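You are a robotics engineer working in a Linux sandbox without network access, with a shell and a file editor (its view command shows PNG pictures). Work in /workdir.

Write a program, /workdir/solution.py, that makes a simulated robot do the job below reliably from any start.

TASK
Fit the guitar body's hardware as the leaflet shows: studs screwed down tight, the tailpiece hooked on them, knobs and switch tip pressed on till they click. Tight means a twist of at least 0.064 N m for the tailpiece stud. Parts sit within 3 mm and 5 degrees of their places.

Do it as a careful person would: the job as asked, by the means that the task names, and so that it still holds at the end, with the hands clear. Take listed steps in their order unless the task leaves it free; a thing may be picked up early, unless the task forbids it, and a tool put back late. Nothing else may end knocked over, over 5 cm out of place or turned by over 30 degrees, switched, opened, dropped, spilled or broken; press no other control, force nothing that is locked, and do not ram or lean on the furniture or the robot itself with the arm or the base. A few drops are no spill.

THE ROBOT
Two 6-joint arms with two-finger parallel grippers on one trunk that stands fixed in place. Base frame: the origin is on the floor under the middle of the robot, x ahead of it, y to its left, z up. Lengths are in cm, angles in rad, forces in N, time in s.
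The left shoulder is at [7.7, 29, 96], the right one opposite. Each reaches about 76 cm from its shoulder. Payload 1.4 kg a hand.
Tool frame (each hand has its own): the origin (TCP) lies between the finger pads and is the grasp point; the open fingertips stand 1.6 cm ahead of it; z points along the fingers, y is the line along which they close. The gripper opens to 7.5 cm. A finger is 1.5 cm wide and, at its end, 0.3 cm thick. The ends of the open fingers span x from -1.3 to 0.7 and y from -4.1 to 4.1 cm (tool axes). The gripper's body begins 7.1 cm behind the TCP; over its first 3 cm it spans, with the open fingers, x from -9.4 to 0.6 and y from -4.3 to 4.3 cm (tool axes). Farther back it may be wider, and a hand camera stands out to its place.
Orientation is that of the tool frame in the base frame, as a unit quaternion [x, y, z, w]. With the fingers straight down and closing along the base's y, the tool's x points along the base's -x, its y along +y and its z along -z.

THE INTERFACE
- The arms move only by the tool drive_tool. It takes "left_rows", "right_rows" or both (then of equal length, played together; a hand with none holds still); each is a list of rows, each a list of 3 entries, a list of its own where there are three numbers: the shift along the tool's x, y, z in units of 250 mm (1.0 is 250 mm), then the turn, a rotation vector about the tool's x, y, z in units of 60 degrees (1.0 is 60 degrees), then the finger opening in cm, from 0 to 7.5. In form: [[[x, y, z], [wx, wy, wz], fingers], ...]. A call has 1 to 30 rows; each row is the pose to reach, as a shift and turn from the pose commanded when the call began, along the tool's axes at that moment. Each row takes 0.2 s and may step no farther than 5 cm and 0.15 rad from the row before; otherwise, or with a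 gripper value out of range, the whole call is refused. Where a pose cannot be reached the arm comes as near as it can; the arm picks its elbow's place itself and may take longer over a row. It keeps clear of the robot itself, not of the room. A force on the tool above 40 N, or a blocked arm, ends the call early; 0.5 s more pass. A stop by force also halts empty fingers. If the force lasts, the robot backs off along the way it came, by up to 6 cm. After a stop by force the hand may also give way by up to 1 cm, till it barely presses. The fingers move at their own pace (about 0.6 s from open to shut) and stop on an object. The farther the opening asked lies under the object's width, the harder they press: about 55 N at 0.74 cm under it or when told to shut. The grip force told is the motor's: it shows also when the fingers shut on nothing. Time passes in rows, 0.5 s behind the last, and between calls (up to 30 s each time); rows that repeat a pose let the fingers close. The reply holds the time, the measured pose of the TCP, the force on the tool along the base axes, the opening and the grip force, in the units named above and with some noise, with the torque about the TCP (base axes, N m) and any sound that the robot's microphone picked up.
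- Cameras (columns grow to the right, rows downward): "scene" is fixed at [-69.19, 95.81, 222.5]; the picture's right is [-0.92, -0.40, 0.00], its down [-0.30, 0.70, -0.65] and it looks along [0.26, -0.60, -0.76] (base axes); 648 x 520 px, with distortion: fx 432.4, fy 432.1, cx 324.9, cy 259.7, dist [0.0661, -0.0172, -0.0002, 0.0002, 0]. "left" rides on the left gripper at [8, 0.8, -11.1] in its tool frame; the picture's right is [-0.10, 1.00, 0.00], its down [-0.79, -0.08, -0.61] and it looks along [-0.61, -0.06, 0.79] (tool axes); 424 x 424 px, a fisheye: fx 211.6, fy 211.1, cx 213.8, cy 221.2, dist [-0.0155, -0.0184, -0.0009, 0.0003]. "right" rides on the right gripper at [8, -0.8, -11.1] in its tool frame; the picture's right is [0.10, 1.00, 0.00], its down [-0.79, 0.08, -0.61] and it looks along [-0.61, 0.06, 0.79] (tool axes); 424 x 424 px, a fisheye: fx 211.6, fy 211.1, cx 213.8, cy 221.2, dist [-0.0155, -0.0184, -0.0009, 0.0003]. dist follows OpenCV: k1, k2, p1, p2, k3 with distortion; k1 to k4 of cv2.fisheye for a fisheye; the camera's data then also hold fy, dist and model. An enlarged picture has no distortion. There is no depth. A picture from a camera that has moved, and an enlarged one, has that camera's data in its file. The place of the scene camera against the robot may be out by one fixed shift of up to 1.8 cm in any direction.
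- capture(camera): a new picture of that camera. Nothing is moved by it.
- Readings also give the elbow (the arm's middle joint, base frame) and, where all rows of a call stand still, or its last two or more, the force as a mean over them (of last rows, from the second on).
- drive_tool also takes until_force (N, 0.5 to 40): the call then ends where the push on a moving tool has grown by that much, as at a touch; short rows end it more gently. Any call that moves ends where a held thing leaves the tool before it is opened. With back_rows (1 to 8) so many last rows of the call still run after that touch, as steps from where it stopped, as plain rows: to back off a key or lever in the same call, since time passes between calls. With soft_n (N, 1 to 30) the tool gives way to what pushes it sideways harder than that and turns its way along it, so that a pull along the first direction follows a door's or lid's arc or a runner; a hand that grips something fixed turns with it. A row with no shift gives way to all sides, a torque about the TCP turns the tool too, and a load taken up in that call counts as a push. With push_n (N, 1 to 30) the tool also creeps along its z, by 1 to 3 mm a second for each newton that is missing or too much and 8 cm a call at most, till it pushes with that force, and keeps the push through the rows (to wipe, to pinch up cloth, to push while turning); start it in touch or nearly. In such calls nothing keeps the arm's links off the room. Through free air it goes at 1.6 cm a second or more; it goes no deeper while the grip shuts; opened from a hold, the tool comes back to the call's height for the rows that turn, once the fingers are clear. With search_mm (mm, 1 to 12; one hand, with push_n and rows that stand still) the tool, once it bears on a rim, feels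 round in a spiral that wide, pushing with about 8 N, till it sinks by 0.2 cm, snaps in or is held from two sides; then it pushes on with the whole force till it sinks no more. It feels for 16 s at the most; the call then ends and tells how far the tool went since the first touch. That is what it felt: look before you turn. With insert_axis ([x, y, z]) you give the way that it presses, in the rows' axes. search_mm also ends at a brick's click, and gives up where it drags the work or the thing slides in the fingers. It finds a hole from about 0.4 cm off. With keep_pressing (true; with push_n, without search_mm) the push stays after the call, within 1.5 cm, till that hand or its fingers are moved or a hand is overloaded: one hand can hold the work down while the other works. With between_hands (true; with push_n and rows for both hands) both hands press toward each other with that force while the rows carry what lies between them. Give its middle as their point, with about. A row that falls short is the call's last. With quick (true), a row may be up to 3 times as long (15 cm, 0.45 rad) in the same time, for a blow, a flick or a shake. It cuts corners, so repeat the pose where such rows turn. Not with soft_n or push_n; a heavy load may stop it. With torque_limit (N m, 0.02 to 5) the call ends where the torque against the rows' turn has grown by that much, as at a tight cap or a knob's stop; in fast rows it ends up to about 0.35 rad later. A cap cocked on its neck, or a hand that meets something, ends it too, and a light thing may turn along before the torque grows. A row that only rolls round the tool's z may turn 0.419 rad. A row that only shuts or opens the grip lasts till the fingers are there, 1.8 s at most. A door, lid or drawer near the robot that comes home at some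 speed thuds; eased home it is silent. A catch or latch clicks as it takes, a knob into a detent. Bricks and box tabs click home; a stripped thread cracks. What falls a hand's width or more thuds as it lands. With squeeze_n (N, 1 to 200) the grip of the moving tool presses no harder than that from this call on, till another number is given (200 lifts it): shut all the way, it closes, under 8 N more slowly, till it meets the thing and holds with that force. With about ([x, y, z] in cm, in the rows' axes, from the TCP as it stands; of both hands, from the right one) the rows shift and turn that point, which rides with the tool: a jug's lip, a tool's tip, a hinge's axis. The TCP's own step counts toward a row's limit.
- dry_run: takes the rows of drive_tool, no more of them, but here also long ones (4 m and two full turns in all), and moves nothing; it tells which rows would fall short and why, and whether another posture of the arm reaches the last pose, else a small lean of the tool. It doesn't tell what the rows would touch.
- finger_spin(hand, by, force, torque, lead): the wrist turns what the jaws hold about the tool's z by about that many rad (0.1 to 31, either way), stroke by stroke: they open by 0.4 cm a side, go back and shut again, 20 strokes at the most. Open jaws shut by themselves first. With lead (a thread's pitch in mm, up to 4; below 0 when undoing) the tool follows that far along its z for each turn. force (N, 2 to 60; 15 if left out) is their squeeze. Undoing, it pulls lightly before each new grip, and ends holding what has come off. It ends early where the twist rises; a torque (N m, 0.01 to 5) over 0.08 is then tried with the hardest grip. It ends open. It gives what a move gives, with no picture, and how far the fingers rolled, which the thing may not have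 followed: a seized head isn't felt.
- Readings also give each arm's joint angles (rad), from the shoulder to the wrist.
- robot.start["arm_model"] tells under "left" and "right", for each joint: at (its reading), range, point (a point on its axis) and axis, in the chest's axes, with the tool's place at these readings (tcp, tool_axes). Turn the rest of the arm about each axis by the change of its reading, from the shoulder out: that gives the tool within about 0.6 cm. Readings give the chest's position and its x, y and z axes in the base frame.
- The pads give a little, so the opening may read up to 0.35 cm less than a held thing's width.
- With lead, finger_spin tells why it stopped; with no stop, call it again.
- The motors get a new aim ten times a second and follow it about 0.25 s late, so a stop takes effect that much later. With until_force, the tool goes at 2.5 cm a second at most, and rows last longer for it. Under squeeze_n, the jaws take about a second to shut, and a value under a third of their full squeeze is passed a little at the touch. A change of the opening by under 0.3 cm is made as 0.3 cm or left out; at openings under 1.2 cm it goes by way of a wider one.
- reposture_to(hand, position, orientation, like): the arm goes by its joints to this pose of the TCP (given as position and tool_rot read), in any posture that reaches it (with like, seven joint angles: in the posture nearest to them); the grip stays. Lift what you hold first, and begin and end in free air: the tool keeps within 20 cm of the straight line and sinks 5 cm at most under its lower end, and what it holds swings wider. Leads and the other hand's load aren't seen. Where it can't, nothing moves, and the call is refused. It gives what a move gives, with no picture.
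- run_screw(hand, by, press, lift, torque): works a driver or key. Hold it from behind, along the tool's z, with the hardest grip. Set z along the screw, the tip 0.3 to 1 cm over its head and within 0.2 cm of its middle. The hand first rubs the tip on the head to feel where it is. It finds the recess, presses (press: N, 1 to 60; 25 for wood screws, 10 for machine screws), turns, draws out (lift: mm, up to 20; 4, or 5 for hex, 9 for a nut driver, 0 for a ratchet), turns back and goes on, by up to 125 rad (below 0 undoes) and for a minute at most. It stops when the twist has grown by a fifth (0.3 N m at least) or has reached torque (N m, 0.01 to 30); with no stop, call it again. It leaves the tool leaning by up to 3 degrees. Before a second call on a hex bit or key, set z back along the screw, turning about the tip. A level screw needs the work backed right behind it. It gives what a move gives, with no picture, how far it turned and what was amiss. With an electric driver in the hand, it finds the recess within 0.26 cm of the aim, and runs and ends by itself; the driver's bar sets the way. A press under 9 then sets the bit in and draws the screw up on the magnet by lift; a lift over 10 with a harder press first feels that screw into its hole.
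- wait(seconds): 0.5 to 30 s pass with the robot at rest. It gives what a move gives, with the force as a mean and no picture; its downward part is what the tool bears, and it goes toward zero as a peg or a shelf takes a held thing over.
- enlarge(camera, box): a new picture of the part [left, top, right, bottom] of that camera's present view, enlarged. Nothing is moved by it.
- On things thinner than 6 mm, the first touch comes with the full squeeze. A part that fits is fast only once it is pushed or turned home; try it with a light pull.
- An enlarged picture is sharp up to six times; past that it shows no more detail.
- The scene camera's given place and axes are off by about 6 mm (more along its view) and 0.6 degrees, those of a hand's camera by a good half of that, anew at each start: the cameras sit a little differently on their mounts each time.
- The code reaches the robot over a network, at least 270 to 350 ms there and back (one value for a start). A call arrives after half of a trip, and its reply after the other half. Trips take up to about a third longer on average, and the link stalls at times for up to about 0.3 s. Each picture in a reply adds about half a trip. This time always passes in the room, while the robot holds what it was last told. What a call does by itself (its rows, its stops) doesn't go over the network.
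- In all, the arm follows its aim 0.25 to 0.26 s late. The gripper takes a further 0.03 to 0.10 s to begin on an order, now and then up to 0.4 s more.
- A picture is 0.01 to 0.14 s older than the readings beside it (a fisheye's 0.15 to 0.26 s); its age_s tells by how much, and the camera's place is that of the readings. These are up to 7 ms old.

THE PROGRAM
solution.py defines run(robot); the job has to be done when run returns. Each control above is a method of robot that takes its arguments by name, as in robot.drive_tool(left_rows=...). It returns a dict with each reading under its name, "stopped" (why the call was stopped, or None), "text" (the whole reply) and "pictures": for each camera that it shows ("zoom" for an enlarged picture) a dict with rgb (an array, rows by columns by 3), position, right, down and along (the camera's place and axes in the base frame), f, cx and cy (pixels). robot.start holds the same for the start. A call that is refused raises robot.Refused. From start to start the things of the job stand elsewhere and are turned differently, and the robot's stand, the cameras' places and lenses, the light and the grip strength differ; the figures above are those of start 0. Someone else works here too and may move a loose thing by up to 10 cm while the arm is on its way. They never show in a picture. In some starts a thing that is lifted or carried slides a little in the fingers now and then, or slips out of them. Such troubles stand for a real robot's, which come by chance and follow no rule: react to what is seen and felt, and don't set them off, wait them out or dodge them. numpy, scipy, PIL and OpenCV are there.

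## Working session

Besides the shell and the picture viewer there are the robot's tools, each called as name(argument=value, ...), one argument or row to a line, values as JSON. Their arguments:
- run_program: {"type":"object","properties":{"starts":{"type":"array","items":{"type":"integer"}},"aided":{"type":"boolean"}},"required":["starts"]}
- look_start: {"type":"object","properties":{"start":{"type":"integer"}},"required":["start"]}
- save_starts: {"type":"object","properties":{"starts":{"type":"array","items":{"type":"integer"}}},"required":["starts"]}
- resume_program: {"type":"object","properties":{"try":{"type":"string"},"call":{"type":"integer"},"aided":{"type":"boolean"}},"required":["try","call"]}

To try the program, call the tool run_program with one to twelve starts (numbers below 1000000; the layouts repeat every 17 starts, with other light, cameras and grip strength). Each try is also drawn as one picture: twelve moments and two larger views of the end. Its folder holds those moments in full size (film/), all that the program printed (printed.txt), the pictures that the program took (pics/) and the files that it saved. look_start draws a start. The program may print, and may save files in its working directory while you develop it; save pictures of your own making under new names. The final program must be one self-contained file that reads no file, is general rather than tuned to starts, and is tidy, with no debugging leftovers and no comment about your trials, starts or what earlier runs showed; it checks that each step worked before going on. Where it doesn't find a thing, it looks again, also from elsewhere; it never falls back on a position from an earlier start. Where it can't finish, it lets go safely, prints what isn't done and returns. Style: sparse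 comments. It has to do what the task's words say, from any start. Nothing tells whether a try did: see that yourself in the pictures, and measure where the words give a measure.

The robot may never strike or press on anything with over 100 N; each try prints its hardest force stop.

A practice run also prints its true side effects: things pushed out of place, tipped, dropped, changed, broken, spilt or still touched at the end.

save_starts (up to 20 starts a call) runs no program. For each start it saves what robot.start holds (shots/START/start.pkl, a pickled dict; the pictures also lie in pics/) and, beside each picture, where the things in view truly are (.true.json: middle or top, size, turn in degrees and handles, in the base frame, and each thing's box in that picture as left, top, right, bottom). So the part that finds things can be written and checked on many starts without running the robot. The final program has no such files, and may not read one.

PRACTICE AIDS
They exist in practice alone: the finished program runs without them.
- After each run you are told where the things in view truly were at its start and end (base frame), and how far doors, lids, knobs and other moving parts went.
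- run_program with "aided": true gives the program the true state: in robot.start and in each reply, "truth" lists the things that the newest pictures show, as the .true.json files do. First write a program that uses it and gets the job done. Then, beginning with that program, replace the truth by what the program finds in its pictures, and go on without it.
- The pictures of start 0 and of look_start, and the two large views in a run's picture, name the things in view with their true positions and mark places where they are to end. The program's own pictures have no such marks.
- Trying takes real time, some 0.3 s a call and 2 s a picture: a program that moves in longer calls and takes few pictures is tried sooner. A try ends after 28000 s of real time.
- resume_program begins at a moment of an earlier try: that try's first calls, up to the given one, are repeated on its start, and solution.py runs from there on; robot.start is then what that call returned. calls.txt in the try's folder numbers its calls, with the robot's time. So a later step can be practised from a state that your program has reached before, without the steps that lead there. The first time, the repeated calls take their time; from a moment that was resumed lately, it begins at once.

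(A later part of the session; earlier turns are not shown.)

```bash
cd /workdir && cat src/h_parts.py src/i_relief.py
```

```text
# ---------------------------------------------------------------- the parts
# A part's frame has its origin in the middle of the end that goes down, and z up as fitted.

def tailpiece_shape():
    section = [(-0.85, 0), (0.85, 0), (0.85, 0.8), (0.36, 1.35), (-0.42, 1.35), (-0.85, 0.8)]
    ears = [block([side * x0, y0, 0.2], [side * x1, y1, 0.68]) for side in (-1, 1)
            for x0, x1, y0, y1 in ((3.28, 5.06, 0.29, 0.84), (3.28, 3.64, -0.84, 0.29), (4.56, 5.06, -0.84, 0.29))]
    creases = np.vstack([stroke([-3.28, y, z], [3.28, y, z], Z, 0.4) for y, z in section[3:5]])
    return Group(Placed(Prism(section, -3.28, 3.28), frame([Y, Z, X])), *ears, marks=creases)


def bridge_shape():
    holes = [shifted(ring(0.215, 0.87, 12), [x, 0]) for x in POSTS[:, 0]]
    return Group(Prism(rounded(8.77, 1.35, 0.674), 0, 0.87, 0.2), block([-2.95, -0.2, 0.87], [2.95, 0.2, 1.15], 9),
                 marks=np.vstack(holes + [loop(rounded(6.1, 1.0, 0), 0.87, 0.3)]))


class Part:
    """A kind of part. It rests at some tilts, each with a step of the headings to try.

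    Its plainest edges then lie at about the height `brow`.
    """

    def __init__(self, name, shape, brow, rests, period=360):
        self.name, self.shape, self.brow, self.round = name, shape, brow, isinstance(shape, Lathe)
        self.middle = (shape.points.min(0) + shape.points.max(0)) / 2
        self.rests = [turn(Z, np.arange(0, period, step)) @ turn(Y, tilt) for tilt, step in rests]

    def resting(self, R, spot):
        """The pose with the middle over a spot of a level surface."""
        lowest = ((self.shape.points - self.middle) @ R[..., 2, :, None]).min(-2)
        return pose(spot - lowest * Z - R @ self.middle, R)

    def centre(self, T):
        return apply(T, self.middle)

    def floor(self, T):
        return apply(T, self.shape.points)[:, 2].min()


PICKUP = Part('pickup', Prism(rounded(8.57, 3.48, 0.65, 3), 0, 2.23, 0.25), 2.23, [(0, 5)], 180)
STUD = Part('stud', Lathe([(0.29, 0), (0.385, 0.1), (0.385, 1.04), (0.648, 1.04), (0.648, 1.175), (0.38, 1.175),
                           (0.38, 1.86), (0.648, 1.86), (0.648, 2.22)],
                          [(0.29, 0), (0.648, 1.04), (0.648, 1.175), (0.648, 1.86), (0.648, 2.22)], 0.08),
            0.7, [(90, 10), (0, 360), (180, 360)])
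TAILPIECE = Part('tailpiece', tailpiece_shape(), 0.8, [(0, 4)])
BRIDGE = Part('bridge', bridge_shape(), 0.87, [(0, 4)], 180)
KNOB = Part('knob', Lathe([(1.25, 0), (1.185, 1.42), (1.055, 1.58)],
                          [(0.31, 0), (1.25, 0), (1.185, 1.42), (1.055, 1.58), (0.86, 1.585)]),
            1.4, [(0, 360), (180, 360), (92, 15), (37, 20)])
TIP = Part('switch tip', Lathe([(0.363, 0), (0.484, 1.22), (0.444, 1.566), (0.2, 1.772)],
                              [(0.363, 0), (0.191, 0), (0.444, 1.566), (0.2, 1.772)], 0.06),
           0.45, [(84.5, 10), (0, 360)])
KNOB_BOARD = Part('knob board', Prism(rounded(12.5, 12.5, 0), 0, 1, 0.6), 1, [(0, 3)], 90)
PARTS_BOARD = Part('parts board', Prism(rounded(27, 13, 0), 0, 1, 0.8), 1, [(0, 2)], 180)
BOARDS = KNOB_BOARD, PARTS_BOARD


def peaks(score, apart, count):
    """The cells of the highest summits of a map."""
    top = np.argwhere(score >= cv2.dilate(score, np.ones((2 * int(apart) + 1,) * 2)))
    return top[np.argsort(-score[tuple(top.T)])[:count]]


def edge_maps(colour, seen):
    """How plain an edge each pixel shows, for eight directions of its normal."""
    gx, gy = np.gradient(colour / 0.07, axis=(0, 1))
    a = np.arange(8) * np.pi / 8
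    plain = np.array([np.minimum(norm(gx * c + gy * s, axis=2), 1) for c, s in zip(np.cos(a), np.sin(a))])
    maps = (plain - 0.6 * np.roll(plain, 4, 0)) * seen + 0.25 * (1 - seen)
    return [cv2.dilate(m.astype(np.float32), np.ones((2, 2))) for m in maps]


def likely_poses(part, shot, spot, radius, count):
    """Slides the part's outline over the picture near a spot of a surface; gives the best poses of each tilt."""
    px, z = min(np.clip(45 / part.shape.span, 3.5, 18), 1.1 * shot.scale(spot)), spot[2] + part.brow
    slide, half = int(radius * px), int(0.75 * part.shape.span * px) + 2
    maps = edge_maps(*shot.plan(grid(spot - (slide + half) / px, spot + (slide + half + 0.5) / px, 1 / px, z)))
    best = []
    for rests in part.rests:
        found, kept = [], []
        for T in part.resting(rests, spot):
            samples = carried(T, part.shape.edges(apply(inv(T), shot.eye)))
            rays = np.array([samples[:, 0], samples[:, 0] + 0.01 * samples[:, 1]]) - shot.eye
            here, ahead = (shot.eye + rays * (z - shot.eye[2]) / rays[..., 2:] - spot)[..., :2] * px
            bins = np.round(np.arctan2(*((ahead - here) * [1, -1]).T) * 8 / np.pi).astype(int) % 8
            cells = np.unique(np.c_[np.clip(np.round(here + half + 0.5), 0, 2 * half).astype(int), bins], axis=0)
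            score = sum(maps[k][i:i + 2 * slide + 1, j:j + 2 * slide + 1] for i, j, k in cells) / len(cells)
            found += [(score[i, j], pose([(i - slide) / px, (j - slide) / px, 0]) @ T)
                      for i, j in peaks(score, px, 1 + int(radius / 4))]
        for _, T in sorted(found, key=lambda f: -f[0]):
            if len(kept) < count and all(norm(gap(T, U) * [1, 1, 1, 4, 4, 4]) > 1 for U in kept):
                kept.append(T)
        best += kept
    return best


def specks(shot, spot, radius, count):
    """Places that stand out from their surroundings in every direction, with how much they do."""
    P = grid(spot - radius - 2, spot + radius + 2, 0.12, spot[2] + 0.6)
    colour, seen = shot.plan(P)
    light = colour.mean(2)
    channels = np.dstack([light, -light, 2 * (colour[..., :2].mean(2) - colour[..., 2])])
    ends = np.round(15 + 15 * ring(1, 0, 24)[:, 0, :2]).astype(int).tolist()
    bars = [cv2.line(np.zeros((31, 31), np.uint8), ends[k], ends[k + 12], 1) for k in range(12)]
    rest = channels - np.max([cv2.morphologyEx(channels, cv2.MORPH_OPEN, bar & bar[::-1, ::-1]) for bar in bars], 0)
    score = cv2.GaussianBlur(np.clip(rest.max(2) - 0.02, 0, 0.3) * seen, (0, 0), 3.5) * (norm(P - spot, axis=2) < radius)
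    return [(score[i, j], P[i, j]) for i, j in peaks(score, 10, count) if seen[i, j] > 0.5]


# ---------------------------------------------------------------- room to move

class Thing:
    """A part somewhere on the bench, or in a hand that holds it at the pose G."""

    def __init__(self, part, T):
        self.part, self.arm, self.G, self.fitted, self.T = part, None, None, False, T

    @property
    def T(self):
        return self.arm.tool @ self.G if self.arm else self.place

    @T.setter
    def T(self, T):
        self.place = T
        if self.arm:
            self.G = inv(self.arm.tool) @ T

    @property
    def centre(self):
        return self.part.centre(self.T)

    @property
    def points(self):
        return apply(self.T, self.part.shape.points)


class Relief:
    """A height map of the bench. The leaflet rises behind it, and other work may lie at its ends."""

    LOW, STEP = np.array([-40, -64]), 0.1

    def __init__(self, height, back=18):
        self.height, self.back, self.maps = height, back, {}

    @classmethod
    def bare(cls, body):
        P = grid(cls.LOW, -cls.LOW, cls.STEP, 0)
        height = np.where(body.covers(P), 0, np.where((abs(P[..., :2]) < [16, 20]).all(-1), MAT, TABLE))
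        return cls(height.astype(np.float32))

    def plus(self, solids):
        other = Relief(self.height.copy(), self.back)
        for points in solids:
            for z in np.unique(np.ceil(points[:, 2] * 10 - 0.2) / 10):
                hull = cv2.convexHull(self.cell(points[points[:, 2] > z - 0.081])[:, ::-1].astype(np.int32))
                x, y, w, h = cv2.boundingRect(hull)
                part = other.height[y:y + h, x:x + w]
                mask = cv2.fillConvexPoly(np.zeros((h, w), np.uint8), hull - [x, y], 1) > 0
                part[mask] = np.maximum(part[mask], z)
        return other

    def cluttered(self, free):
        """With the unknown at the bench's ends, and the leaflet as near as it can be, given a free spot."""
        clutter = np.ones(self.height.shape, np.uint8)
        clutter[:, self.cell(np.array([0, -40]))[1]:self.cell(np.array([0, 42]))[1]] = 0
        cv2.circle(clutter, self.cell(free)[::-1].tolist(), round(6 / self.STEP), 0, -1)
        return Relief(np.where(clutter, np.maximum(self.height, TABLE + 3), self.height), max(18, free[0] + 3))

    def cell(self, P):
        return np.clip(np.round((P[..., :2] - self.LOW) / self.STEP).astype(int), 0, np.array(self.height.shape) - 1)

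    def at(self, P, within=0):
        """The greatest height within some cm of each point."""
        if within not in self.maps:
            n = 2 * round(within / self.STEP) + 1
            self.maps[within] = cv2.dilate(self.height, cv2.getStructuringElement(cv2.MORPH_ELLIPSE, (n, n)))
        i = self.cell(P)
        return self.maps[within][i[..., 0], i[..., 1]]

    def clearance(self, P, within):
        leaflet = np.minimum(TABLE + 2 * (P[..., 0] + within - self.back), 23)
        return P[..., 2] - np.maximum(self.at(P, within), leaflet)

    def hides(self, P, eye):
        points = P[..., None, :] + unit(eye - P)[..., None, :] * np.geomspace(0.1, 7, 14)[:, None]
        return (self.at(points) > points[..., 2] + 0.08).any(-1)


class Among:
    """A shape at about the pose T, without the edges that its surroundings hide."""

    def __init__(self, shape, T, relief):
        self.shape, self.T, self.relief = shape, T, relief

    def edges(self, eye):
        samples = self.shape.edges(eye)
        return samples[~self.relief.hides(apply(self.T, samples[:, 0]), apply(self.T, eye))]


def pinch(value, least, enough):
    """A cost that is infinite under the least value, one at it and nothing from enough on."""
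    return np.where(value < least, np.inf, np.clip((enough - value) / (enough - least), 0, 1) ** 2)


def facing(yaw, tilt, roll=0):
    """With a tilt below zero the fingers point along the heading yaw, above zero against it."""
    return turn(Z, yaw) @ turn(X, roll) @ turn(Y, tilt) @ DOWN


def spread(T, deviations):
    """A covariance in outer axes from deviations (cm, degrees) along the axes of a pose."""
    R = np.kron(np.eye(2), T[:3, :3])
    return R @ np.diag(np.r_[deviations[:3], np.radians(deviations[3:])] ** 2) @ R.T
```

```bash
cd /workdir && cat src/j_bench.py src/k_find.py; cat dev/build.py dev/hz.py
```

```text
class Bench:
    """Both arms, what they know of the bench, and how they get about over it."""

    def __init__(self, robot):
        self.robot, self.body, self.things = robot, Body(), []
        self.ground = Relief.bare(self.body)
        self.left, self.right = self.arms = [Arm(robot, side, pose([-42, 0, -78.4])) for side in ('left', 'right')]

    def other(self, arm):
        return self.right if arm is self.left else self.left

    def relief(self, but=None):
        solids = [shape.points + np.r_[at, 0] for at, shape in self.body.fittings]
        for thing in self.things:
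            if thing is not but and not thing.arm:
                solids += [apply(thing.T, solid.points) for solid in getattr(thing.part.shape, 'solids', [thing.part.shape])]
        return self.ground.plus(solids)

    def strain(self, arm, poses, opening, relief):
        """How awkward each tool pose is for an arm: infinite where the arm can't safely take it."""
        H, points = poses.reshape(-1, 4, 4), Fingers(opening).points()
        q = arm.cal.postures(H)
        cost = 2 * pinch(np.minimum(arm.chain.room(q), arm.chain.room(arm.cal.postures(raised(H, 2.5))) + 0.02), 0.06, 0.3)
        tips, back = points[:, 2] > -0.1, norm(points - 1.7 * Z, axis=1)
        for i in np.array_split(np.flatnonzero(cost < np.inf), 1 + len(H) // 4000):
            P, camera = placed(H[i], points), H[i] @ arm.mount
            cost[i] += 2 * pinch(arm.chain.apart(q[i], points[::3]), 3.1, 5)
            cost[i] += 2 * pinch((relief.clearance(P[:, ~tips], 0.7) / back[~tips]).min(1, initial=1), 0.03, 0.12)
            for within, price in ((0.15, np.inf), (0.35, 1.5), (0.7, 0.5)):
                cost[i] += np.where(relief.clearance(P[:, tips], within).min(1, initial=1) < 0.02, price, 0)
            C = unit(placed(inv(camera), self.body.rim[::6]))
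            seen = (C[..., 2] > 0.62) & (C[..., 1] < 0.55 * abs(C[..., 0]) - 0.1)
            cost[i] += 1.5 * pinch(seen.mean(1), 0, 0.3)
        return cost.reshape(poses.shape[:-2])

    def travel(self, arm, T, margin=1.5):
        """Moves by the joints, lifted as far as it takes to pass over everything."""
        goal, points = arm.cal.posture(T), Fingers(arm.width).points()
        if arm.held:
            points = np.vstack([points, apply(arm.held.G, arm.held.part.shape.points)])
        relief = self.relief().cluttered(max(T[:3, 3], arm.tool[:3, 3], key=lambda p: p[0]))
        n = int(max(norm(T[:3, 3] - arm.tool[:3, 3]) / 3, abs(goal - arm.q).max() / 0.1)) + 2
        path = np.linspace(arm.q, goal, n)
        poses = np.array([arm.cal.predict(q, 0)[0] for q in path])
        lift = np.clip(margin - relief.clearance(placed(poses, points), 1.2).min(1), 0, 10)
        lift = np.maximum(lift, np.maximum(np.r_[lift[1:], 0], np.r_[0, lift[:-1]]))
        lift = np.minimum(np.maximum.accumulate(lift), np.maximum.accumulate(lift[::-1])[::-1])
        up, down = np.arange(0, lift[0] - 0.3, 2.5), np.arange(0, lift[-1] - 0.3, 2.5)[::-1]
        i = np.r_[np.zeros(len(up), int), np.arange(n), np.full(len(down), n - 1)]
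        shift = np.outer(np.r_[up, lift, down], Z)
        for _ in range(4):
            way = path[i] + arm.cal.postures(pose(shift) @ poses[i]) - arm.cal.postures(poses[i])
            way = np.clip(way, arm.chain.range[:, 0] + [0.03, 0.03, 0.35, 0.03, 0.03, 0.03], arm.chain.range[:, 1] - 0.03)
            shift[:, 0] += np.maximum(3.3 - arm.chain.apart(way, points), 0)
        arm.follow(np.vstack([way[1:-1], goal]))

    def use(self, arm):
        """Clears the way for an arm and, the first time, lets it find its bearings."""
        other = self.other(arm)
        q = other.chain.postures(pose([25, 50 if other is self.left else -50, 98], DOWN))
        if abs(q - other.q).max() > 0.1:
            self.travel(other, other.cal.predict(q, 0)[0], 4)
        if not arm.cal.sightings:
            self.calibrate(arm)

    def viewpoint(self, arm, point, distance, off=20, avoid=()):
        """An easy pose that has a point in clear view, off degrees from the fingers' direction."""
        R = facing(*combinations(range(-180, 180, 15), range(-48, 31, 6), (-20, 0, 20)))
        rays = R @ turn(Y, -off) @ Z
        H = pose(point - distance * rays - R @ arm.mount[:3, 3], R)
        relief = self.relief().cluttered(point)
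        cost = self.strain(arm, raised(H, -1), arm.width, relief) + 4 * (1 + rays[:, 2]) + 0.5 * abs(R[:, 2, 1])
        cost += 4 * relief.hides(point + 0.3 * Z + 0 * rays, point - distance * rays)
        cost += 0.1 * norm(arm.cal.postures(H) - arm.q, axis=1)
        for eye in avoid:
            cost += 4 * pinch(angle(-rays, eye - point), 0, 35)
        if cost.min() == np.inf:
            raise Trouble('a spot is out of sight')
        return H[cost.argmin()]

    def view(self, arm, *targets):
        """The whole view and close-ups of (point, span), with their poses put right by the body."""
        shots = [arm.picture()] + [arm.picture(point, span) for point, span in targets]
        self.sight(arm, shots)
        return shots

    def sight(self, arm, shots):
        """Corrects the arm's calibration, and the pictures' poses, by the body's edges in them."""
        tool, doubt = arm.tool, arm.cal.doubt(arm.q, arm.way)
        corners = np.vstack([lever(np.array([x, y, 0]) - tool[:3, 3])[:2] for x in (-9, 9) for y in (-12, 12)])
        reach = 2.5 * np.sqrt(np.diag(corners @ doubt @ corners.T).max())
        masked, T = copy.deepcopy(shots), np.eye(4)
        for shot in masked:
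            for thing in self.things:
                if not (thing.fitted and thing.part.round):
                    shot.block(thing.points)
        if reach > 0.9:
            T = Fit(Skyline(self.body), T, masked[:1], doubt, np.geomspace(min(reach, 4), 0.4, 5), tool[:3, 3], Shot.teal).T
        fit = Fit(self.body, T, masked, doubt, np.geomspace(np.clip(reach, 0.3, 0.7), 0.08, 4), tool[:3, 3], mean=np.eye(4))
        note('sight', arm, fit, masked)
        self.sighted = fit.support > 0.35
        if self.sighted:
            arm.cal.learn(arm.q, arm.way, inv(fit.T) @ tool, fit.info)
            for shot in shots:
                shot.T = arm.camera
        return self.sighted

    def find_body(self, arm):
        side = 1 if arm is self.left else -1
        for x, y in ((37, 9), (31, 4), (43, 18), (26, -2), (30, 20)):
            q = arm.chain.postures(pose([x, y * side, 96], facing(5 - 40 * side, -4)))
            arm.follow(np.linspace(arm.q, q, 2 + int(abs(q - arm.q).max() / 0.08))[1:])
            shot = arm.picture()
            share, T = body_in(shot, self.body)
            if share > 0.3:
                arm.cal.restart(inv(T) @ arm.cal.base)
                if not self.other(arm).cal.sightings:
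                    self.other(arm).cal.restart(arm.cal.base)
                shot.T = arm.camera
                if self.sight(arm, [shot]):
                    return
        raise Trouble('the body is not in sight')

    def find_fingers(self, arm):
        """Finds where the camera truly sits on the hand."""
        tool = arm.tool
        shots = [arm.picture(apply(tool, [0, side * 3.9, 0.3]), 4.2, fingers=False) for side in (-1, 1)]
        fit = Fit(Fingers(arm.width), tool, shots, [0.5, 0.3, 0.6] + [0.005] * 3, np.geomspace(0.7, 0.03, 8),
                  arm.camera[:3, 3], lambda shot: -100 * np.log(shot.rgb[..., 1] + 10))
        note('fingers', arm, fit, shots)
        if fit.support > 0.5:
            arm.mount = inv(fit.T) @ tool @ arm.mount
            arm.cal.sightings = [(q, way, T @ inv(tool) @ fit.T, W) for q, way, T, W in arm.cal.sightings]
            arm.cal.learn(*arm.cal.sightings[-1])
        return fit.support > 0.5

    def calibrate(self, arm):
        arm.jaws(7.5)
        self.find_body(arm)
        side, found = 1 if arm is self.left else -1, False
        for p, yaw, tilt in (([-4, 2, 9], -40, -12), ([-6, 6 * side, 5], -70, -20), ([-3, 5 * side, 6], 10, -35),
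                             ([-9, 4 * side, 5], -20, 10), ([-8, 8 * side, 6], 30, -25)):
            H = pose(p, facing(yaw * side, tilt))
            if arm.chain.room(arm.cal.postures(H)) > 0.1 and arm.chain.apart(arm.cal.postures(H), Fingers(7.5).points()) > 4:
                self.travel(arm, H, 3)
                self.view(arm)
                found = found or self.find_fingers(arm)


# ---------------------------------------------------------------- finding the parts

class Finder(Bench):
    def floor(self):
        """The surfaces that a part can rest on."""
        return self.ground.plus([thing.points for thing in self.things if thing.part in BOARDS])

    def refit(self, thing, shots, deviations, axes=np.eye(4), T=None, relief=None):
        T = thing.T if T is None else T
        reach = np.clip(2 * max(deviations[:3]), 0.15, 0.8)
        shape = Among(thing.part.shape, T, relief or self.relief(thing))
        return Fit(shape, T, shots, spread(axes, deviations), np.geomspace(reach, 0.05, 5), thing.part.centre(T))

    def identify(self, part, shot, point, radius, but=None):
        """The best resting pose of a part that shows near a point of a close-up, and how well it fits."""
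        floor, relief, guesses, best = self.floor(), self.relief(but), [], (0, None)
        for z in (TABLE, BOARD, 0) + (RAILS,) * (part in (TAILPIECE, BRIDGE)):
            spot = shot.on_level(shot.project(point), z + part.brow) - part.brow * Z
            if (abs(floor.at(spot + ring(radius + 0.5, 0, 12)[:, 0]) - (BOARD if z == RAILS else z)) < 0.3).any():
                guesses += likely_poses(part, shot, spot, radius, 4)
        for T in guesses:
            centre, z = part.centre(T), part.floor(T)
            under = floor.at(centre, 0.3)
            if abs(under - z) < 0.3:
                T = pose((shot.eye - centre) * (under - z) / (shot.eye - centre)[2]) @ T
            fit = self.refit(Thing(part, T), [shot], looseness(T, 0.2, 8), relief=relief)
            points = apply(fit.T, (part.shape.points - part.middle) * [0.8, 0.8, 1] + part.middle)
            sunk = (floor.at(points) - points[:, 2]).max() > 0.3
            leaning = looseness(T, 0, 0)[3] > 1
            afloat = floor.at(centre, 1.5) < z + 0.3 if leaning else z > under + 0.3 and abs(z - RAILS) > 0.1
            best = max(best, (fit.all_round(shot) - 0.15 * sunk - 0.1 * afloat, fit.T), key=lambda b: b[0])
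        return best


def looseness(T, shift, degrees):
    """How far a resting part may be from its pose T, along and about x, y and z."""
    lean = 5 if 12 < angle(T[:3, 2], Z) < 75 else 0.5
    return [shift, shift, 0.03, lean, lean, degrees]


import sys,glob,numpy as np
def text(extra=()):
    s=''.join(open(f).read() for f in sorted(glob.glob('/workdir/src/[a-z]_*.py')))
    if '#OUTLINE#' in s:
        O=np.load('/workdir/dev/outline.npy')
        s=s.replace('#OUTLINE#','\n'.join('    '+' '.join('(%.2f, %.2f),'%tuple(p) for p in O[i:i+6]) for i in range(0,len(O),6)))
    return s+''.join(open(f).read() for f in extra)
if __name__=='__main__':
    open('/workdir/solution.py','w').write(text(sys.argv[1:]))
# ---- dev harness
import pickle, io, time, os, sys, traceback
np.set_printoptions(precision=3, suppress=True, linewidth=170)
LOG = []
class Tap:
    def __init__(s, robot, n=0):
        s.robot, s.start, s.Refused, s.n = robot, robot.start, robot.Refused, n
        s.truth = {}; s.t = 0
    def __getattr__(s, name):
        def call(**kw):
            r = getattr(s.robot, name)(**kw); s.n += 1; LOG.append((name, kw, r)); s.t = r.get('t', s.t); s.r = r
            if 'truth' in r: s.truth = r['truth']
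            extra = [l for l in r['text'].split('\n') if l and not l.startswith(('left_', 'right_', 'chest', 't:', 'left joints', 'right joints'))]
            if extra and name not in ('capture', 'enlarge'): print('   #%d' % s.n, ' | '.join(extra)[:300])
            return r
        return call
class Pk(pickle.Pickler):
    def persistent_id(s, o):
        if isinstance(o, Tap): return 'robot'
        if isinstance(o, type) and globals().get(o.__name__) is o and o.__module__ == Tap.__module__: return 'c' + o.__name__
        for k, v in SHARED.items():
            if o is v: return 'g' + k
SHARED = {k: v for k, v in globals().items() if isinstance(v, Solid)}
def dump(o, f):
    with open(f, 'wb') as h: Pk(h).dump(o)
def load(f, robot=None):
    class Un(pickle.Unpickler):
        def persistent_load(s, k): return robot if k == 'robot' else globals()[k[1:]]
    return Un(open(f, 'rb')).load()
def checkpoint(b, name):
    dump((b.robot.n, b), name + '.ck'); print('checkpoint', name, 'call', b.robot.n, 't', b.robot.t)
def restore(robot, f):
    tap = Tap(robot); tap.n, b = load('/workdir/runs/' + f + '.ck', tap); b.body = Body(); return b
def draw(shot, items, sc=2, col=(255, 0, 255)):
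    im = cv2.resize(shot.rgb[:, :, ::-1].astype(np.uint8), None, fx=sc, fy=sc, interpolation=cv2.INTER_CUBIC)
    m = cv2.resize(shot.seen, None, fx=sc, fy=sc) < .5; im[m] = im[m] * .8 + [40, 0, 0]
    for shape, T in items:
        P = apply(T, shape.edges(apply(inv(T), shot.eye))[:, 0])
        for u in shot.project(P):
            if np.abs(u).max() < 3000: cv2.circle(im, tuple(np.round(((u + .5) * sc - .5) * 16).astype(int)), 10, col, -1, cv2.LINE_AA, 4)
    return im
def mont(ims, cols, out='/workdir/dev/m.png', labels=None):
    ims = [i.copy() for i in ims]
    for k, i in enumerate(ims): cv2.putText(i, str(labels[k] if labels else k), (3, 14), 0, .45, (0, 255, 255), 1)
    h = max(i.shape[0] for i in ims); w = max(i.shape[1] for i in ims)
    ims = [np.pad(i, ((0, h - i.shape[0]), (0, w - i.shape[1]), (0, 0))) for i in ims]
    while len(ims) % cols: ims.append(np.zeros_like(ims[0]))
    cv2.imwrite(out, np.vstack([np.hstack(ims[i:i + cols]) for i in range(0, len(ims), cols)]))
IMS = []
def show(label, shot, items=(), sc=1): IMS.append((label, draw(shot, items, sc)))
def deg(d): return np.r_[d[:3], np.degrees(d[3:])]
def guarded(f):
    def run(robot):
        try: f(robot)
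        except Exception: traceback.print_exc(file=sys.stdout)
        for k in range(0, len(IMS), 20): mont([i[1] for i in IMS[k:k + 20]], 5 if len(IMS) > 12 else 4, 'show%d.png' % (k // 20), [i[0] for i in IMS[k:k + 20]])
        dump((robot.start, LOG), 'log.pkl'); dump(VIEWS, 'views.pkl')
    return run
def truth(b, name):
    return [t for t in b.robot.truth if t['name'].endswith(name) and 'centre' in t]

VIEWS = []
NOTES = {}
def note(kind, *a):
    if kind in NOTES: NOTES[kind](*a)
def _sight(arm, fit, shots):
    print('      sight %s %.2f n=%d' % (arm.side[0], fit.support, len(fit.hits)), np.round(deg(fit.x), 2))
def _fingers(arm, fit, shots): print('      fingers %s %.2f' % (arm.side[0], fit.support), np.round(deg(fit.x), 2))
NOTES.update(sight=_sight, fingers=_fingers)
def body_at(tr):
    B = np.array([t['centre'] for t in tr if t['name'] == 'guitar body'][0]); B[2] = 78.4
    B[:2] = np.round((B[:2] - [4.5, 3]) / 5) * 5 + [4.5, 3]; B[1] += .05
    return B
```

```bash
cd /workdir && cat src_old/i_work.py; echo ------; sed -n '/^def deg/,$p' dev/hz_old.py
```

```text
# ---------------------------------------------------------------- moving among the things

def raised(T, height):
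    return pose(height * Z) @ T


def hand(point, yaw, tilt, depth, roll=0):
    """The tool pose that has the pads on a point and the fingertips depth cm under it.

    With a tilt below zero the fingers point along the heading yaw, above zero against it.
    """
    R = turn(Z, yaw) @ turn(X, roll) @ turn(Y, tilt) @ DOWN
    corner = [np.interp(tilt, [-25, 0, 25], [0.65, -0.05, -0.75]), 0, 1.7]
    lowest = min((R @ [x, 0, 1.7])[2] for x in (0.65, -0.75))
    offset = R @ corner
    return pose(np.asarray(point) - [offset[0], offset[1], lowest + depth], R)


class Thing:
    def __init__(self, part, T):
        self.part, self.T = part, T

    @property
    def centre(self):
        return self.part.centre(self.T)


class Relief:
    """A height map of the bench."""

    LOW, STEP = np.array([-50, -80]), 0.2

    def __init__(self, body, solids):
        P = grid(self.LOW, -self.LOW, self.STEP, 0)
        self.height = np.where(body.covers(P), 0, np.where((abs(P[..., :2]) < [16, 20]).all(-1), MAT, TABLE))
        for points in [shape.points + np.r_[at, 0] for at, shape in body.fittings] + solids:
            for z in np.unique(np.round(points[:, 2], 1)):
                hull = cv2.convexHull(self.cell(points[points[:, 2] > z - 0.06])[:, ::-1].astype(np.int32))
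                x, y, w, h = cv2.boundingRect(hull)
                part = self.height[y:y + h, x:x + w]
                mask = cv2.fillConvexPoly(np.zeros((h, w), np.uint8), hull - [x, y], 1) > 0
                part[mask] = np.maximum(part[mask], z)

    def cell(self, P):
        return np.clip(np.round((P[..., :2] - self.LOW) / self.STEP).astype(int), 0, np.array(self.height.shape) - 1)

    def grown(self, cm):
        n = 2 * round(cm / self.STEP) + 1
        other = copy.copy(self)
        other.height = cv2.dilate(self.height, cv2.getStructuringElement(cv2.MORPH_ELLIPSE, (n, n)))
        return other

    def at(self, P):
        i = self.cell(P)
        return self.height[i[..., 0], i[..., 1]]

    def clearance(self, T, points):
        P = points @ np.swapaxes(T[..., :3, :3], -1, -2) + T[..., None, :3, 3]
        return P[..., 2] - self.at(P)


def spread(T, deviations):
    """A covariance in outer axes from deviations (cm, degrees) along the axes of a pose."""
    R = np.kron(np.eye(2), T[:3, :3])
    return R @ np.diag(np.r_[deviations[:3], np.radians(deviations[3:])] ** 2) @ R.T


class Work(Bench):
    things, boards = (), ()

    def relief(self, but=None):
        return Relief(self.body, list(self.boards) + [apply(t.T, t.part.shape.points) for t in self.things if t is not but])

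    def travel(self, arm, T, held=None, margin=1.5):
        """Moves by the joints, lifting the shoulder as far as it takes to pass over everything."""
        q, relief, points = arm.cal.posture(T), self.relief(held).grown(1.2), Fingers(arm.width).points()
        if held:
            points = np.vstack([points, apply(held.G, held.part.shape.points)])
        n = int(max(norm(T[:3, 3] - arm.tool[:3, 3]) / 3, abs(q - arm.q).max() / 0.1)) + 2
        path, lift, up = np.linspace(arm.q, q, n), np.zeros(n), -np.eye(6)[1]
        for _ in range(12):
            poses = np.array([arm.cal.predict(p, 0)[0] for p in path + np.outer(lift, up)])
            lack = margin - relief.clearance(poses, points).min(1)
            if lack.max() < 0.2:
                break
            lift += np.clip(lack, 0, 3) / 35
        lift = np.maximum(lift, np.maximum(np.r_[lift[1:], 0], np.r_[0, lift[:-1]]))
        lift = np.minimum(np.maximum.accumulate(lift), np.maximum.accumulate(lift[::-1])[::-1])
        arm.follow(np.vstack([(path + np.outer(lift, up))[int(lift[0] == 0):], q]))

    def view(self, arm, *targets):
        """The whole view and close-ups of (point, span), with their poses put right by the body."""
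        shots = [arm.picture()] + [arm.picture(point, span) for point, span in targets]
        self.sighted = self.sight(arm, shots)
        return shots

    def refit(self, thing, shots, deviations, axes=np.eye(4)):
        reach = np.clip(2 * max(deviations[:3]), 0.15, 0.8)
        fit = Fit(thing.part.shape, thing.T, shots, spread(axes, deviations), np.geomspace(reach, 0.05, 6), thing.centre)
        return fit


------
def deg(d): return np.r_[d[:3], np.degrees(d[3:])]
def guarded(f):
    def run(robot):
        try: f(robot)
        except Exception: traceback.print_exc(file=sys.stdout)
        for k in range(0, len(IMS), 20): mont([i[1] for i in IMS[k:k + 20]], 5 if len(IMS) > 12 else 4, 'show%d.png' % (k // 20), [i[0] for i in IMS[k:k + 20]])
        dump((robot.start, LOG), 'log.pkl'); dump(VIEWS, 'views.pkl')
    return run
def truth(b, name):
    return [t for t in b.robot.truth if t['name'].endswith(name) and 'centre' in t]
def boot(robot, arms='LR'):
    b = Bench(Tap(robot)); L, R = b.left, b.right
    b.B = np.array([t['centre'] for t in robot.start['truth'] if t['name'] == 'guitar body'][0]); b.B[2] = 78.4
    b.B[:2] = np.round((b.B[:2] - [4.5, 3]) / 5) * 5 + [4.5, 3]; b.B[1] += .05
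    for A, O in ((R, L), (L, R)):
        s = 1 if A is L else -1
        if A.side[0].upper() not in arms: continue
        O.swing(O.cal.base @ pose([28, -35 * s, 96], DOWN))
        b.find_body(A)
        for k, (p, yaw, tilt) in enumerate((([-4, 2, 9], -40, -12), ([-6, 6 * s, 5], -70, -20), ([-3, 5 * s, 6], 10, -35), ([-9, 4 * s, 5], -20, 10))):
            try: A.swing(pose(p, turn(Z, yaw * s) @ turn(Y, tilt) @ DOWN))
            except Trouble: continue
            ok = b.sight(A, [A.picture()])
            if k == 0: print('fingers', b.find_fingers(A))
            if not ok: print('sight failed')
        A.line(moved(A.tool, np.r_[0, 0, 6, 0, 0, 0]))
    return b
def work(b):
    b.__class__ = Work
    if not b.things: b.things = []
    return b
def tr(b, name, near=None):
    ts = truth(b, name)
    if near is not None: ts = sorted(ts, key=lambda t: norm((np.array(t['centre']) - b.B - near)[:2]))[:1]
    return [(np.round(np.array(t['centre']) - b.B, 2).tolist(), t['yaw'], t['tilt']) for t in ts]
def box(c, size, yaw, z0, z1):
    return apply(pose([c[0], c[1], 0], turn(Z, yaw)), block([-size[0] / 2, -size[1] / 2, z0], [size[0] / 2, size[1] / 2, z1]).points)
def scene1(b):
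    B = b.B; o = lambda x, y, z: np.array([x, y, z]) - B
    def th(part, R, x, y, z): t = Thing(part, part.resting(R, o(x, y, z))); b.things.append(t); return t
    lie = lambda h, t=90: turn(Z, h) @ turn(Y, t)
    b.things = []
    b.pu = [th(PICKUP, turn(Z, 47), 50.7, -27.2, 74), th(PICKUP, turn(Z, -69), 63.1, -24.6, 74)]
    b.st = [th(STUD, lie(161), 26.8, 34.4, 74), th(STUD, lie(78), 54.8, 18.3, 74)]
    b.tp = th(TAILPIECE, np.eye(3), 41.5, 24.1, 76.3); b.br = th(BRIDGE, np.eye(3), 41.5, 29.5, 76.3)
    b.kn = [th(KNOB, np.eye(3), 41.1, -28.6, 74), th(KNOB, np.eye(3), 20.1, -29.7, 75), th(KNOB, lie(-90, 40), 30, -36.2, 74)]
    b.tip = th(TIP, lie(22, 84.5), 40.4, -22.8, 74)
    b.boards = [box(o(35, 27, 0), (27, 13), 0, TABLE, -3.4), box(o(23.4, -29.4, 0), (12.5, 12.5), 1, TABLE, -3.4)]
def look(b, A, th, dev, tag, axes=None, span=None, extra=(), upd=True):
    if getattr(th, 'G', None) is not None: th.T = A.tool @ th.G
    c = th.centre; span = span or th.part.shape.span * 1.2 + 1
    s = b.view(A, (c, span), *extra)
    if getattr(th, 'G', None) is not None: th.T = A.tool @ th.G
    f = b.refit(th, s[1:], dev, np.eye(4) if axes is None else A.tool)
    print(tag, 'sight', b.sighted, round(b.last[0].support, 2), deg(b.last[0].x), '| fit', round(f.support, 2), deg(f.x), '| at', f.T[:3, 3], 'z', f.T[:3, 2], 'h %.1f' % heading(f.T[:3, 0]))
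    if upd:
        th.T = f.T
        if getattr(th, 'G', None) is not None: th.G = inv(A.tool) @ f.T
    for x in s[1:]: show(tag, x, [(th.part.shape, f.T), (b.body, np.eye(4))])
    VIEWS.append((tag, s, th.part.name, f.T, A.tool, A.width))
    return f
VIEWS = []
REST = [.3, .3, .03, .3, .3, 4]

def ident(b, A, th, tag, floor, radius=.8):
    c = th.centre; s = b.view(A, (c, th.part.shape.span * 1.2 + 2.5)); res = []
    for sc, T in likely_poses(th.part, s[1], np.r_[c[:2], floor], radius, 8):
        t = Thing(th.part, T); f = b.refit(t, s[1:], [.2, .2, .03, .3, .3, 8]); res.append((f.support, sc, f.T))
    res.sort(key=lambda r: -r[0]); print(tag, b.sighted, [(round(r[0], 2), round(float(r[1]), 2), round(heading(r[2][:3, 2]))) for r in res])
    th.T = res[0][2]; show(tag, s[1], [(th.part.shape, th.T)]); VIEWS.append((tag, s, th.part.name, th.T, A.tool, A.width))
def pick(b, A, th, grip, opening, squeeze, tag, rest=REST):
    A.jaws(opening); b.travel(A, raised(grip(), 2.5)); look(b, A, th, rest, tag + ' hover')
    A.line(raised(grip(), .4)); A.settle(raised(grip(), .2), [.08, .08, .1, .5, .5, 1], [0, 0, 1.5]); look(b, A, th, rest, tag + ' low')
    A.settle(grip(), [.08, .08, .04, .5, .5, 1], [0, 0, 1.5]); print('off', deg(gap(grip(), A.tool)))
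    r = A.jaws(0, squeeze_n=squeeze); print('width', A.width, r[A.side + '_grip_force']); look(b, A, th, [.1, .1, .03, 1, 1, 3], tag + ' shut')
    th.G = inv(A.tool) @ th.T
    A.line(raised(A.tool, 2)); print('G', th.G[:3, 3], th.G[:3, 2])
def put(b, A, th, goal, opening, tag, dev=[.05, .03, .05, .5, 2, .5], within=[.05, .05, .04, .7, .7, 2]):
    b.travel(A, raised(goal, 2) @ inv(th.G), th); look(b, A, th, dev, tag + ' over', 1)
    T = lambda h: raised(goal, h) @ inv(th.G)
    A.line(T(.35)); A.settle(T(.2), [.08, .08, .1, .7, .7, 2], th.G[:3, 3]); look(b, A, th, dev, tag + ' near', 1)
    print(A.settle(T(0), within, th.G[:3, 3]), deg(gap(goal, A.tool @ th.G)))
    if opening:
        A.jaws(opening); th.T = A.tool @ th.G; th.G = None
        A.line(raised(A.tool, 2.5))
def upright(th, p, yaw, tilt):
    T = pose(p, turn(Z, yaw) @ turn(Y, tilt) @ DOWN) @ th.G
    return pose(p, swing(T[:3, 2], Z) @ T[:3, :3])
def screw(b, A, th, c, n=13):
    top = 2.03; th.T = pose(np.r_[c, top - 2.2])
    H = lambda yaw, z: hand(np.r_[c, z], yaw, 0, .75)
    yaws = np.arange(-180, 180, 5); ok = yaws[A.chain.room(A.cal.postures(np.array([H(y, 2) for y in yaws]))) > .1]
    hi, lo = ok[-1], ok[-1] - 200
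    A.jaws(2.6); b.travel(A, raised(H(hi, top), 2.5)); b.view(A); A.line(H(hi, top)); A.settle(H(hi, top), [.15, .15, .1, 2, 2, 5], [0, 0, 1.5], 3)
    def arc(a, z0, e, z1):
        path = [A.q]
        for y, z in zip(np.linspace(a, e, 8), np.linspace(z0, z1, 8)): path.append(A.cal.solve(H(y, z), path[-1], A.way))
        return path[2:]
    for k in range(n):
        A.jaws(0, squeeze_n=35); low = max(top - .07, 1.29)
        r = A.follow(arc(hi, top - .1, lo, low - .1), free=False); print('tw %.2f %.0f' % (r[A.side + '_torque'][2], (A.aim - A.q)[5] * 1000), end=' '); top = low
        A.jaws(2.6); A.follow(arc(lo, top, hi, top)); print(np.round(gap(H(hi, top), A.tool)[:3], 2), end=' | ')
    A.line(raised(A.tool, 3)); th.T = pose(np.r_[c, -.9]); look(b, A, th, [.02, .02, .15, .2, .2, 1], 'end'); print(tr(b, 'stud', th.centre))
KP=np.array([120,120,120,10,10,10.])
def push(A,T,F,point,n=4):
    q=A.cal.solve(T,A.q,A.way); here,J=A.cal.predict(q,A.way)
    tq=(lever(here[:3,:3]@point)@J)[:3].T@np.asarray(F,float)/100
    aim=q+SAG+tq/KP+np.clip(tq/KP*3,-SLACK,SLACK)
    return A.send(list(np.linspace(A.aim,aim,n)[1:])+[aim]*2)
def relax(A): A.send(list(np.linspace(A.aim,A.q+SAG,4))[1:]+[A.q+SAG]*2)
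def pressin(b,A,th,goal,top,zs,low,dev):
    E=A.edges.copy(); at=lambda z: pose([0,0,z-goal[2,3]])@goal
    for z in zs:
        print(A.settle(at(z)@inv(th.G),[.04,.04,.08,1,1,3],th.G[:3,3],4),z,deg(gap(at(0),A.tool@th.G)),A.force,b.robot.n)
        if (A.tool@th.G)[2,3]>z+.25: break
    A.edges=E
    look(b,A,th,dev,'on',1,upd=False)
    for f in (3,6,9,12,16,20,25,30):
        z=(A.tool@th.G)[2,3]
        r=push(A,at(max(z,low))@inv(th.G),[0,0,-f],th.G[:3,3]); print(f,deg(gap(at(0),A.tool@th.G)),A.force,(A.aim-A.q)*1000)
        if 'snap' in r['text'] or 'click' in r['text']: print([k for k in r if 'left' not in k and 'right' not in k], r.get('sound')); break
    relax(A); print(deg(gap(at(0),A.tool@th.G)))
    look(b,A,th,dev,'in',1,upd=False)
    A.jaws(th.part.width+1.5); th.T=A.tool@th.G; th.G=None; A.line(raised(A.tool,2.5)); look(b,A,th,[.1,.1,.2,1,1,1],'free'); print(tr(b,th.part.name,th.centre))
```

```bash
cd /workdir && cat dev/S.py dev/sc.py dev/zm.py dev/e31.py; cat dev/q8.py
```

```text
import build
exec(compile(build.text(['/workdir/dev/hz.py']),'sol','exec'))
from S import *
DB=pickle.load(open('db.pkl','rb')); SC=load('sc.pkl')
for k in SC:
    for o in SC[k][1]:
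        for s in o[2]: s.rgb=s.rgb.astype(np.float32); s.seen=s.seen.astype(np.float32)
NAME={'soapbar pickup':'pickup','tailpiece stud':'stud','control knob':'knob'}
def truths(k): return [(NAME.get(t[0],t[0]),)+t[1:] for t in DB[k][1]]
from sc import *
import glob
PARTS={p.name:p for p in (PICKUP,STUD,TAILPIECE,BRIDGE,KNOB,TIP,KNOB_BOARD,PARTS_BOARD)}
ZM=[]
for d in sorted(glob.glob('/workdir/runs/035_start*')):
    k=int(d.split('start')[1])%17
    for side,p,s,C in load(d+'/zoom.pkl'):
        for x in [s]+[c[3] for c in C]: x.rgb=x.rgb.astype(np.float32); x.seen=x.seen.astype(np.float32)
        for n,sc,c,z in C:
            ray=unit(c-s.eye); dd,t=min(((norm(np.cross(t[1]-s.eye,ray)),t) for t in truths(k) if t[0] in PARTS and 'board' not in t[0]),key=lambda x:x[0])
            ZM.append((k,n,sc,c,s,z,t if dd<1.3 else None))
def boards(k):
    return [Thing(PARTS[t[0]],pose([t[1][0],t[1][1],TABLE],turn(Z,t[2]+90))) for t in truths(k) if 'board' in t[0] and t[0] in PARTS]
def fake(k,cls=None):
    b=(cls or Finder).__new__(cls or Finder); b.body=Body(); b.ground=GROUND; b.things=boards(k); return b
GROUND=Relief.bare(Body())
def look_of(shot,part,T):
    """mean colour inside and around"""
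    hull=cv2.convexHull(np.round(shot.project(apply(T,part.shape.points))).astype(np.int32)); m=cv2.fillConvexPoly(np.zeros(shot.seen.shape,np.uint8),hull,1)
    n=int(.15*shot.scale(part.centre(T)))*2+1; inn=(cv2.erode(m,np.ones((n,n)))>0)&(shot.seen>.5); out=(cv2.dilate(m,np.ones((4*n,4*n)))>0)&~(cv2.dilate(m,np.ones((n,n)))>0)&(shot.seen>.5)
    return shot.rgb[inn],shot.rgb[out]
@guarded
def run(robot):
    b=Bench(Tap(robot)); out=[]; NOTES.clear()
    for A,spots,big in ((b.left,((-11,27),(5,28),(19,25)),((TAILPIECE,RAILS),(BRIDGE,RAILS))),(b.right,((-10,-27),(6,-35),(21,-29),(-8,-41)),((PICKUP,TABLE),))):
        b.use(A); done=[]
        for x,y in spots:
            p=np.array([x,y,TABLE]); b.travel(A,b.viewpoint(A,p,27,8)); s=b.view(A)[0]; C=[]
            for part,z in big:
                for sc,T in likely_poses(part,s,np.r_[p[:2],z],13,40,2):
                    c=part.centre(T)
                    if sc>.66 and all(norm(c-d)>2.5 for d in done) and len(C)<3: C.append((part.name,sc,c,12.5)); done.append(c)
            for sc,c in specks(s,p,14,12):
                if sc>.1 and all(norm(c-d)>1.3 for d in done) and len(C)<6 and not b.body.covers(s.on_level(s.project(c),0)) and c[1]<38.3 and not (c[1]>0 and 1<c[0]<13 and 23<c[1]<35): C.append(('speck',sc,c,5)); done.append(c)
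            out.append((A.side,p,s,[(n,sc,c,A.picture(c,w)) for n,sc,c,w in C]))
    for o in out:
        for s in [o[2]]+[c[3] for c in o[3]]: s.rgb=s.rgb.astype(np.float16); s.seen=s.seen.astype(np.uint8)
    dump(out,'zoom.pkl'); LOG.clear()
from zm import *
rows=load('rows.pkl')
for i,p in enumerate((STUD,KNOB,TIP)):
  for good in (1,0):
    out=[]
    for k,sc,c,z,t,res in rows:
        if bool(t and t[0]==p.name)!=good or res[i][0]<.3: continue
        a,o=look_of(z,p,res[i][1]); L=np.log(a.mean(1)+20); M=np.log(o.mean(1)+20); ye=lambda x: np.median(np.log(x[:,0]+20)-np.log(x[:,2]+20))
        out.append('%.0f[%.1f %.1f %.1f y%.1f %.1f]'%(res[i][0]*100,*(np.percentile(L,[12,50,88])-np.median(M)),ye(a),ye(a)-ye(o)))
    print(p.name,good,' '.join(out[:16]))
```

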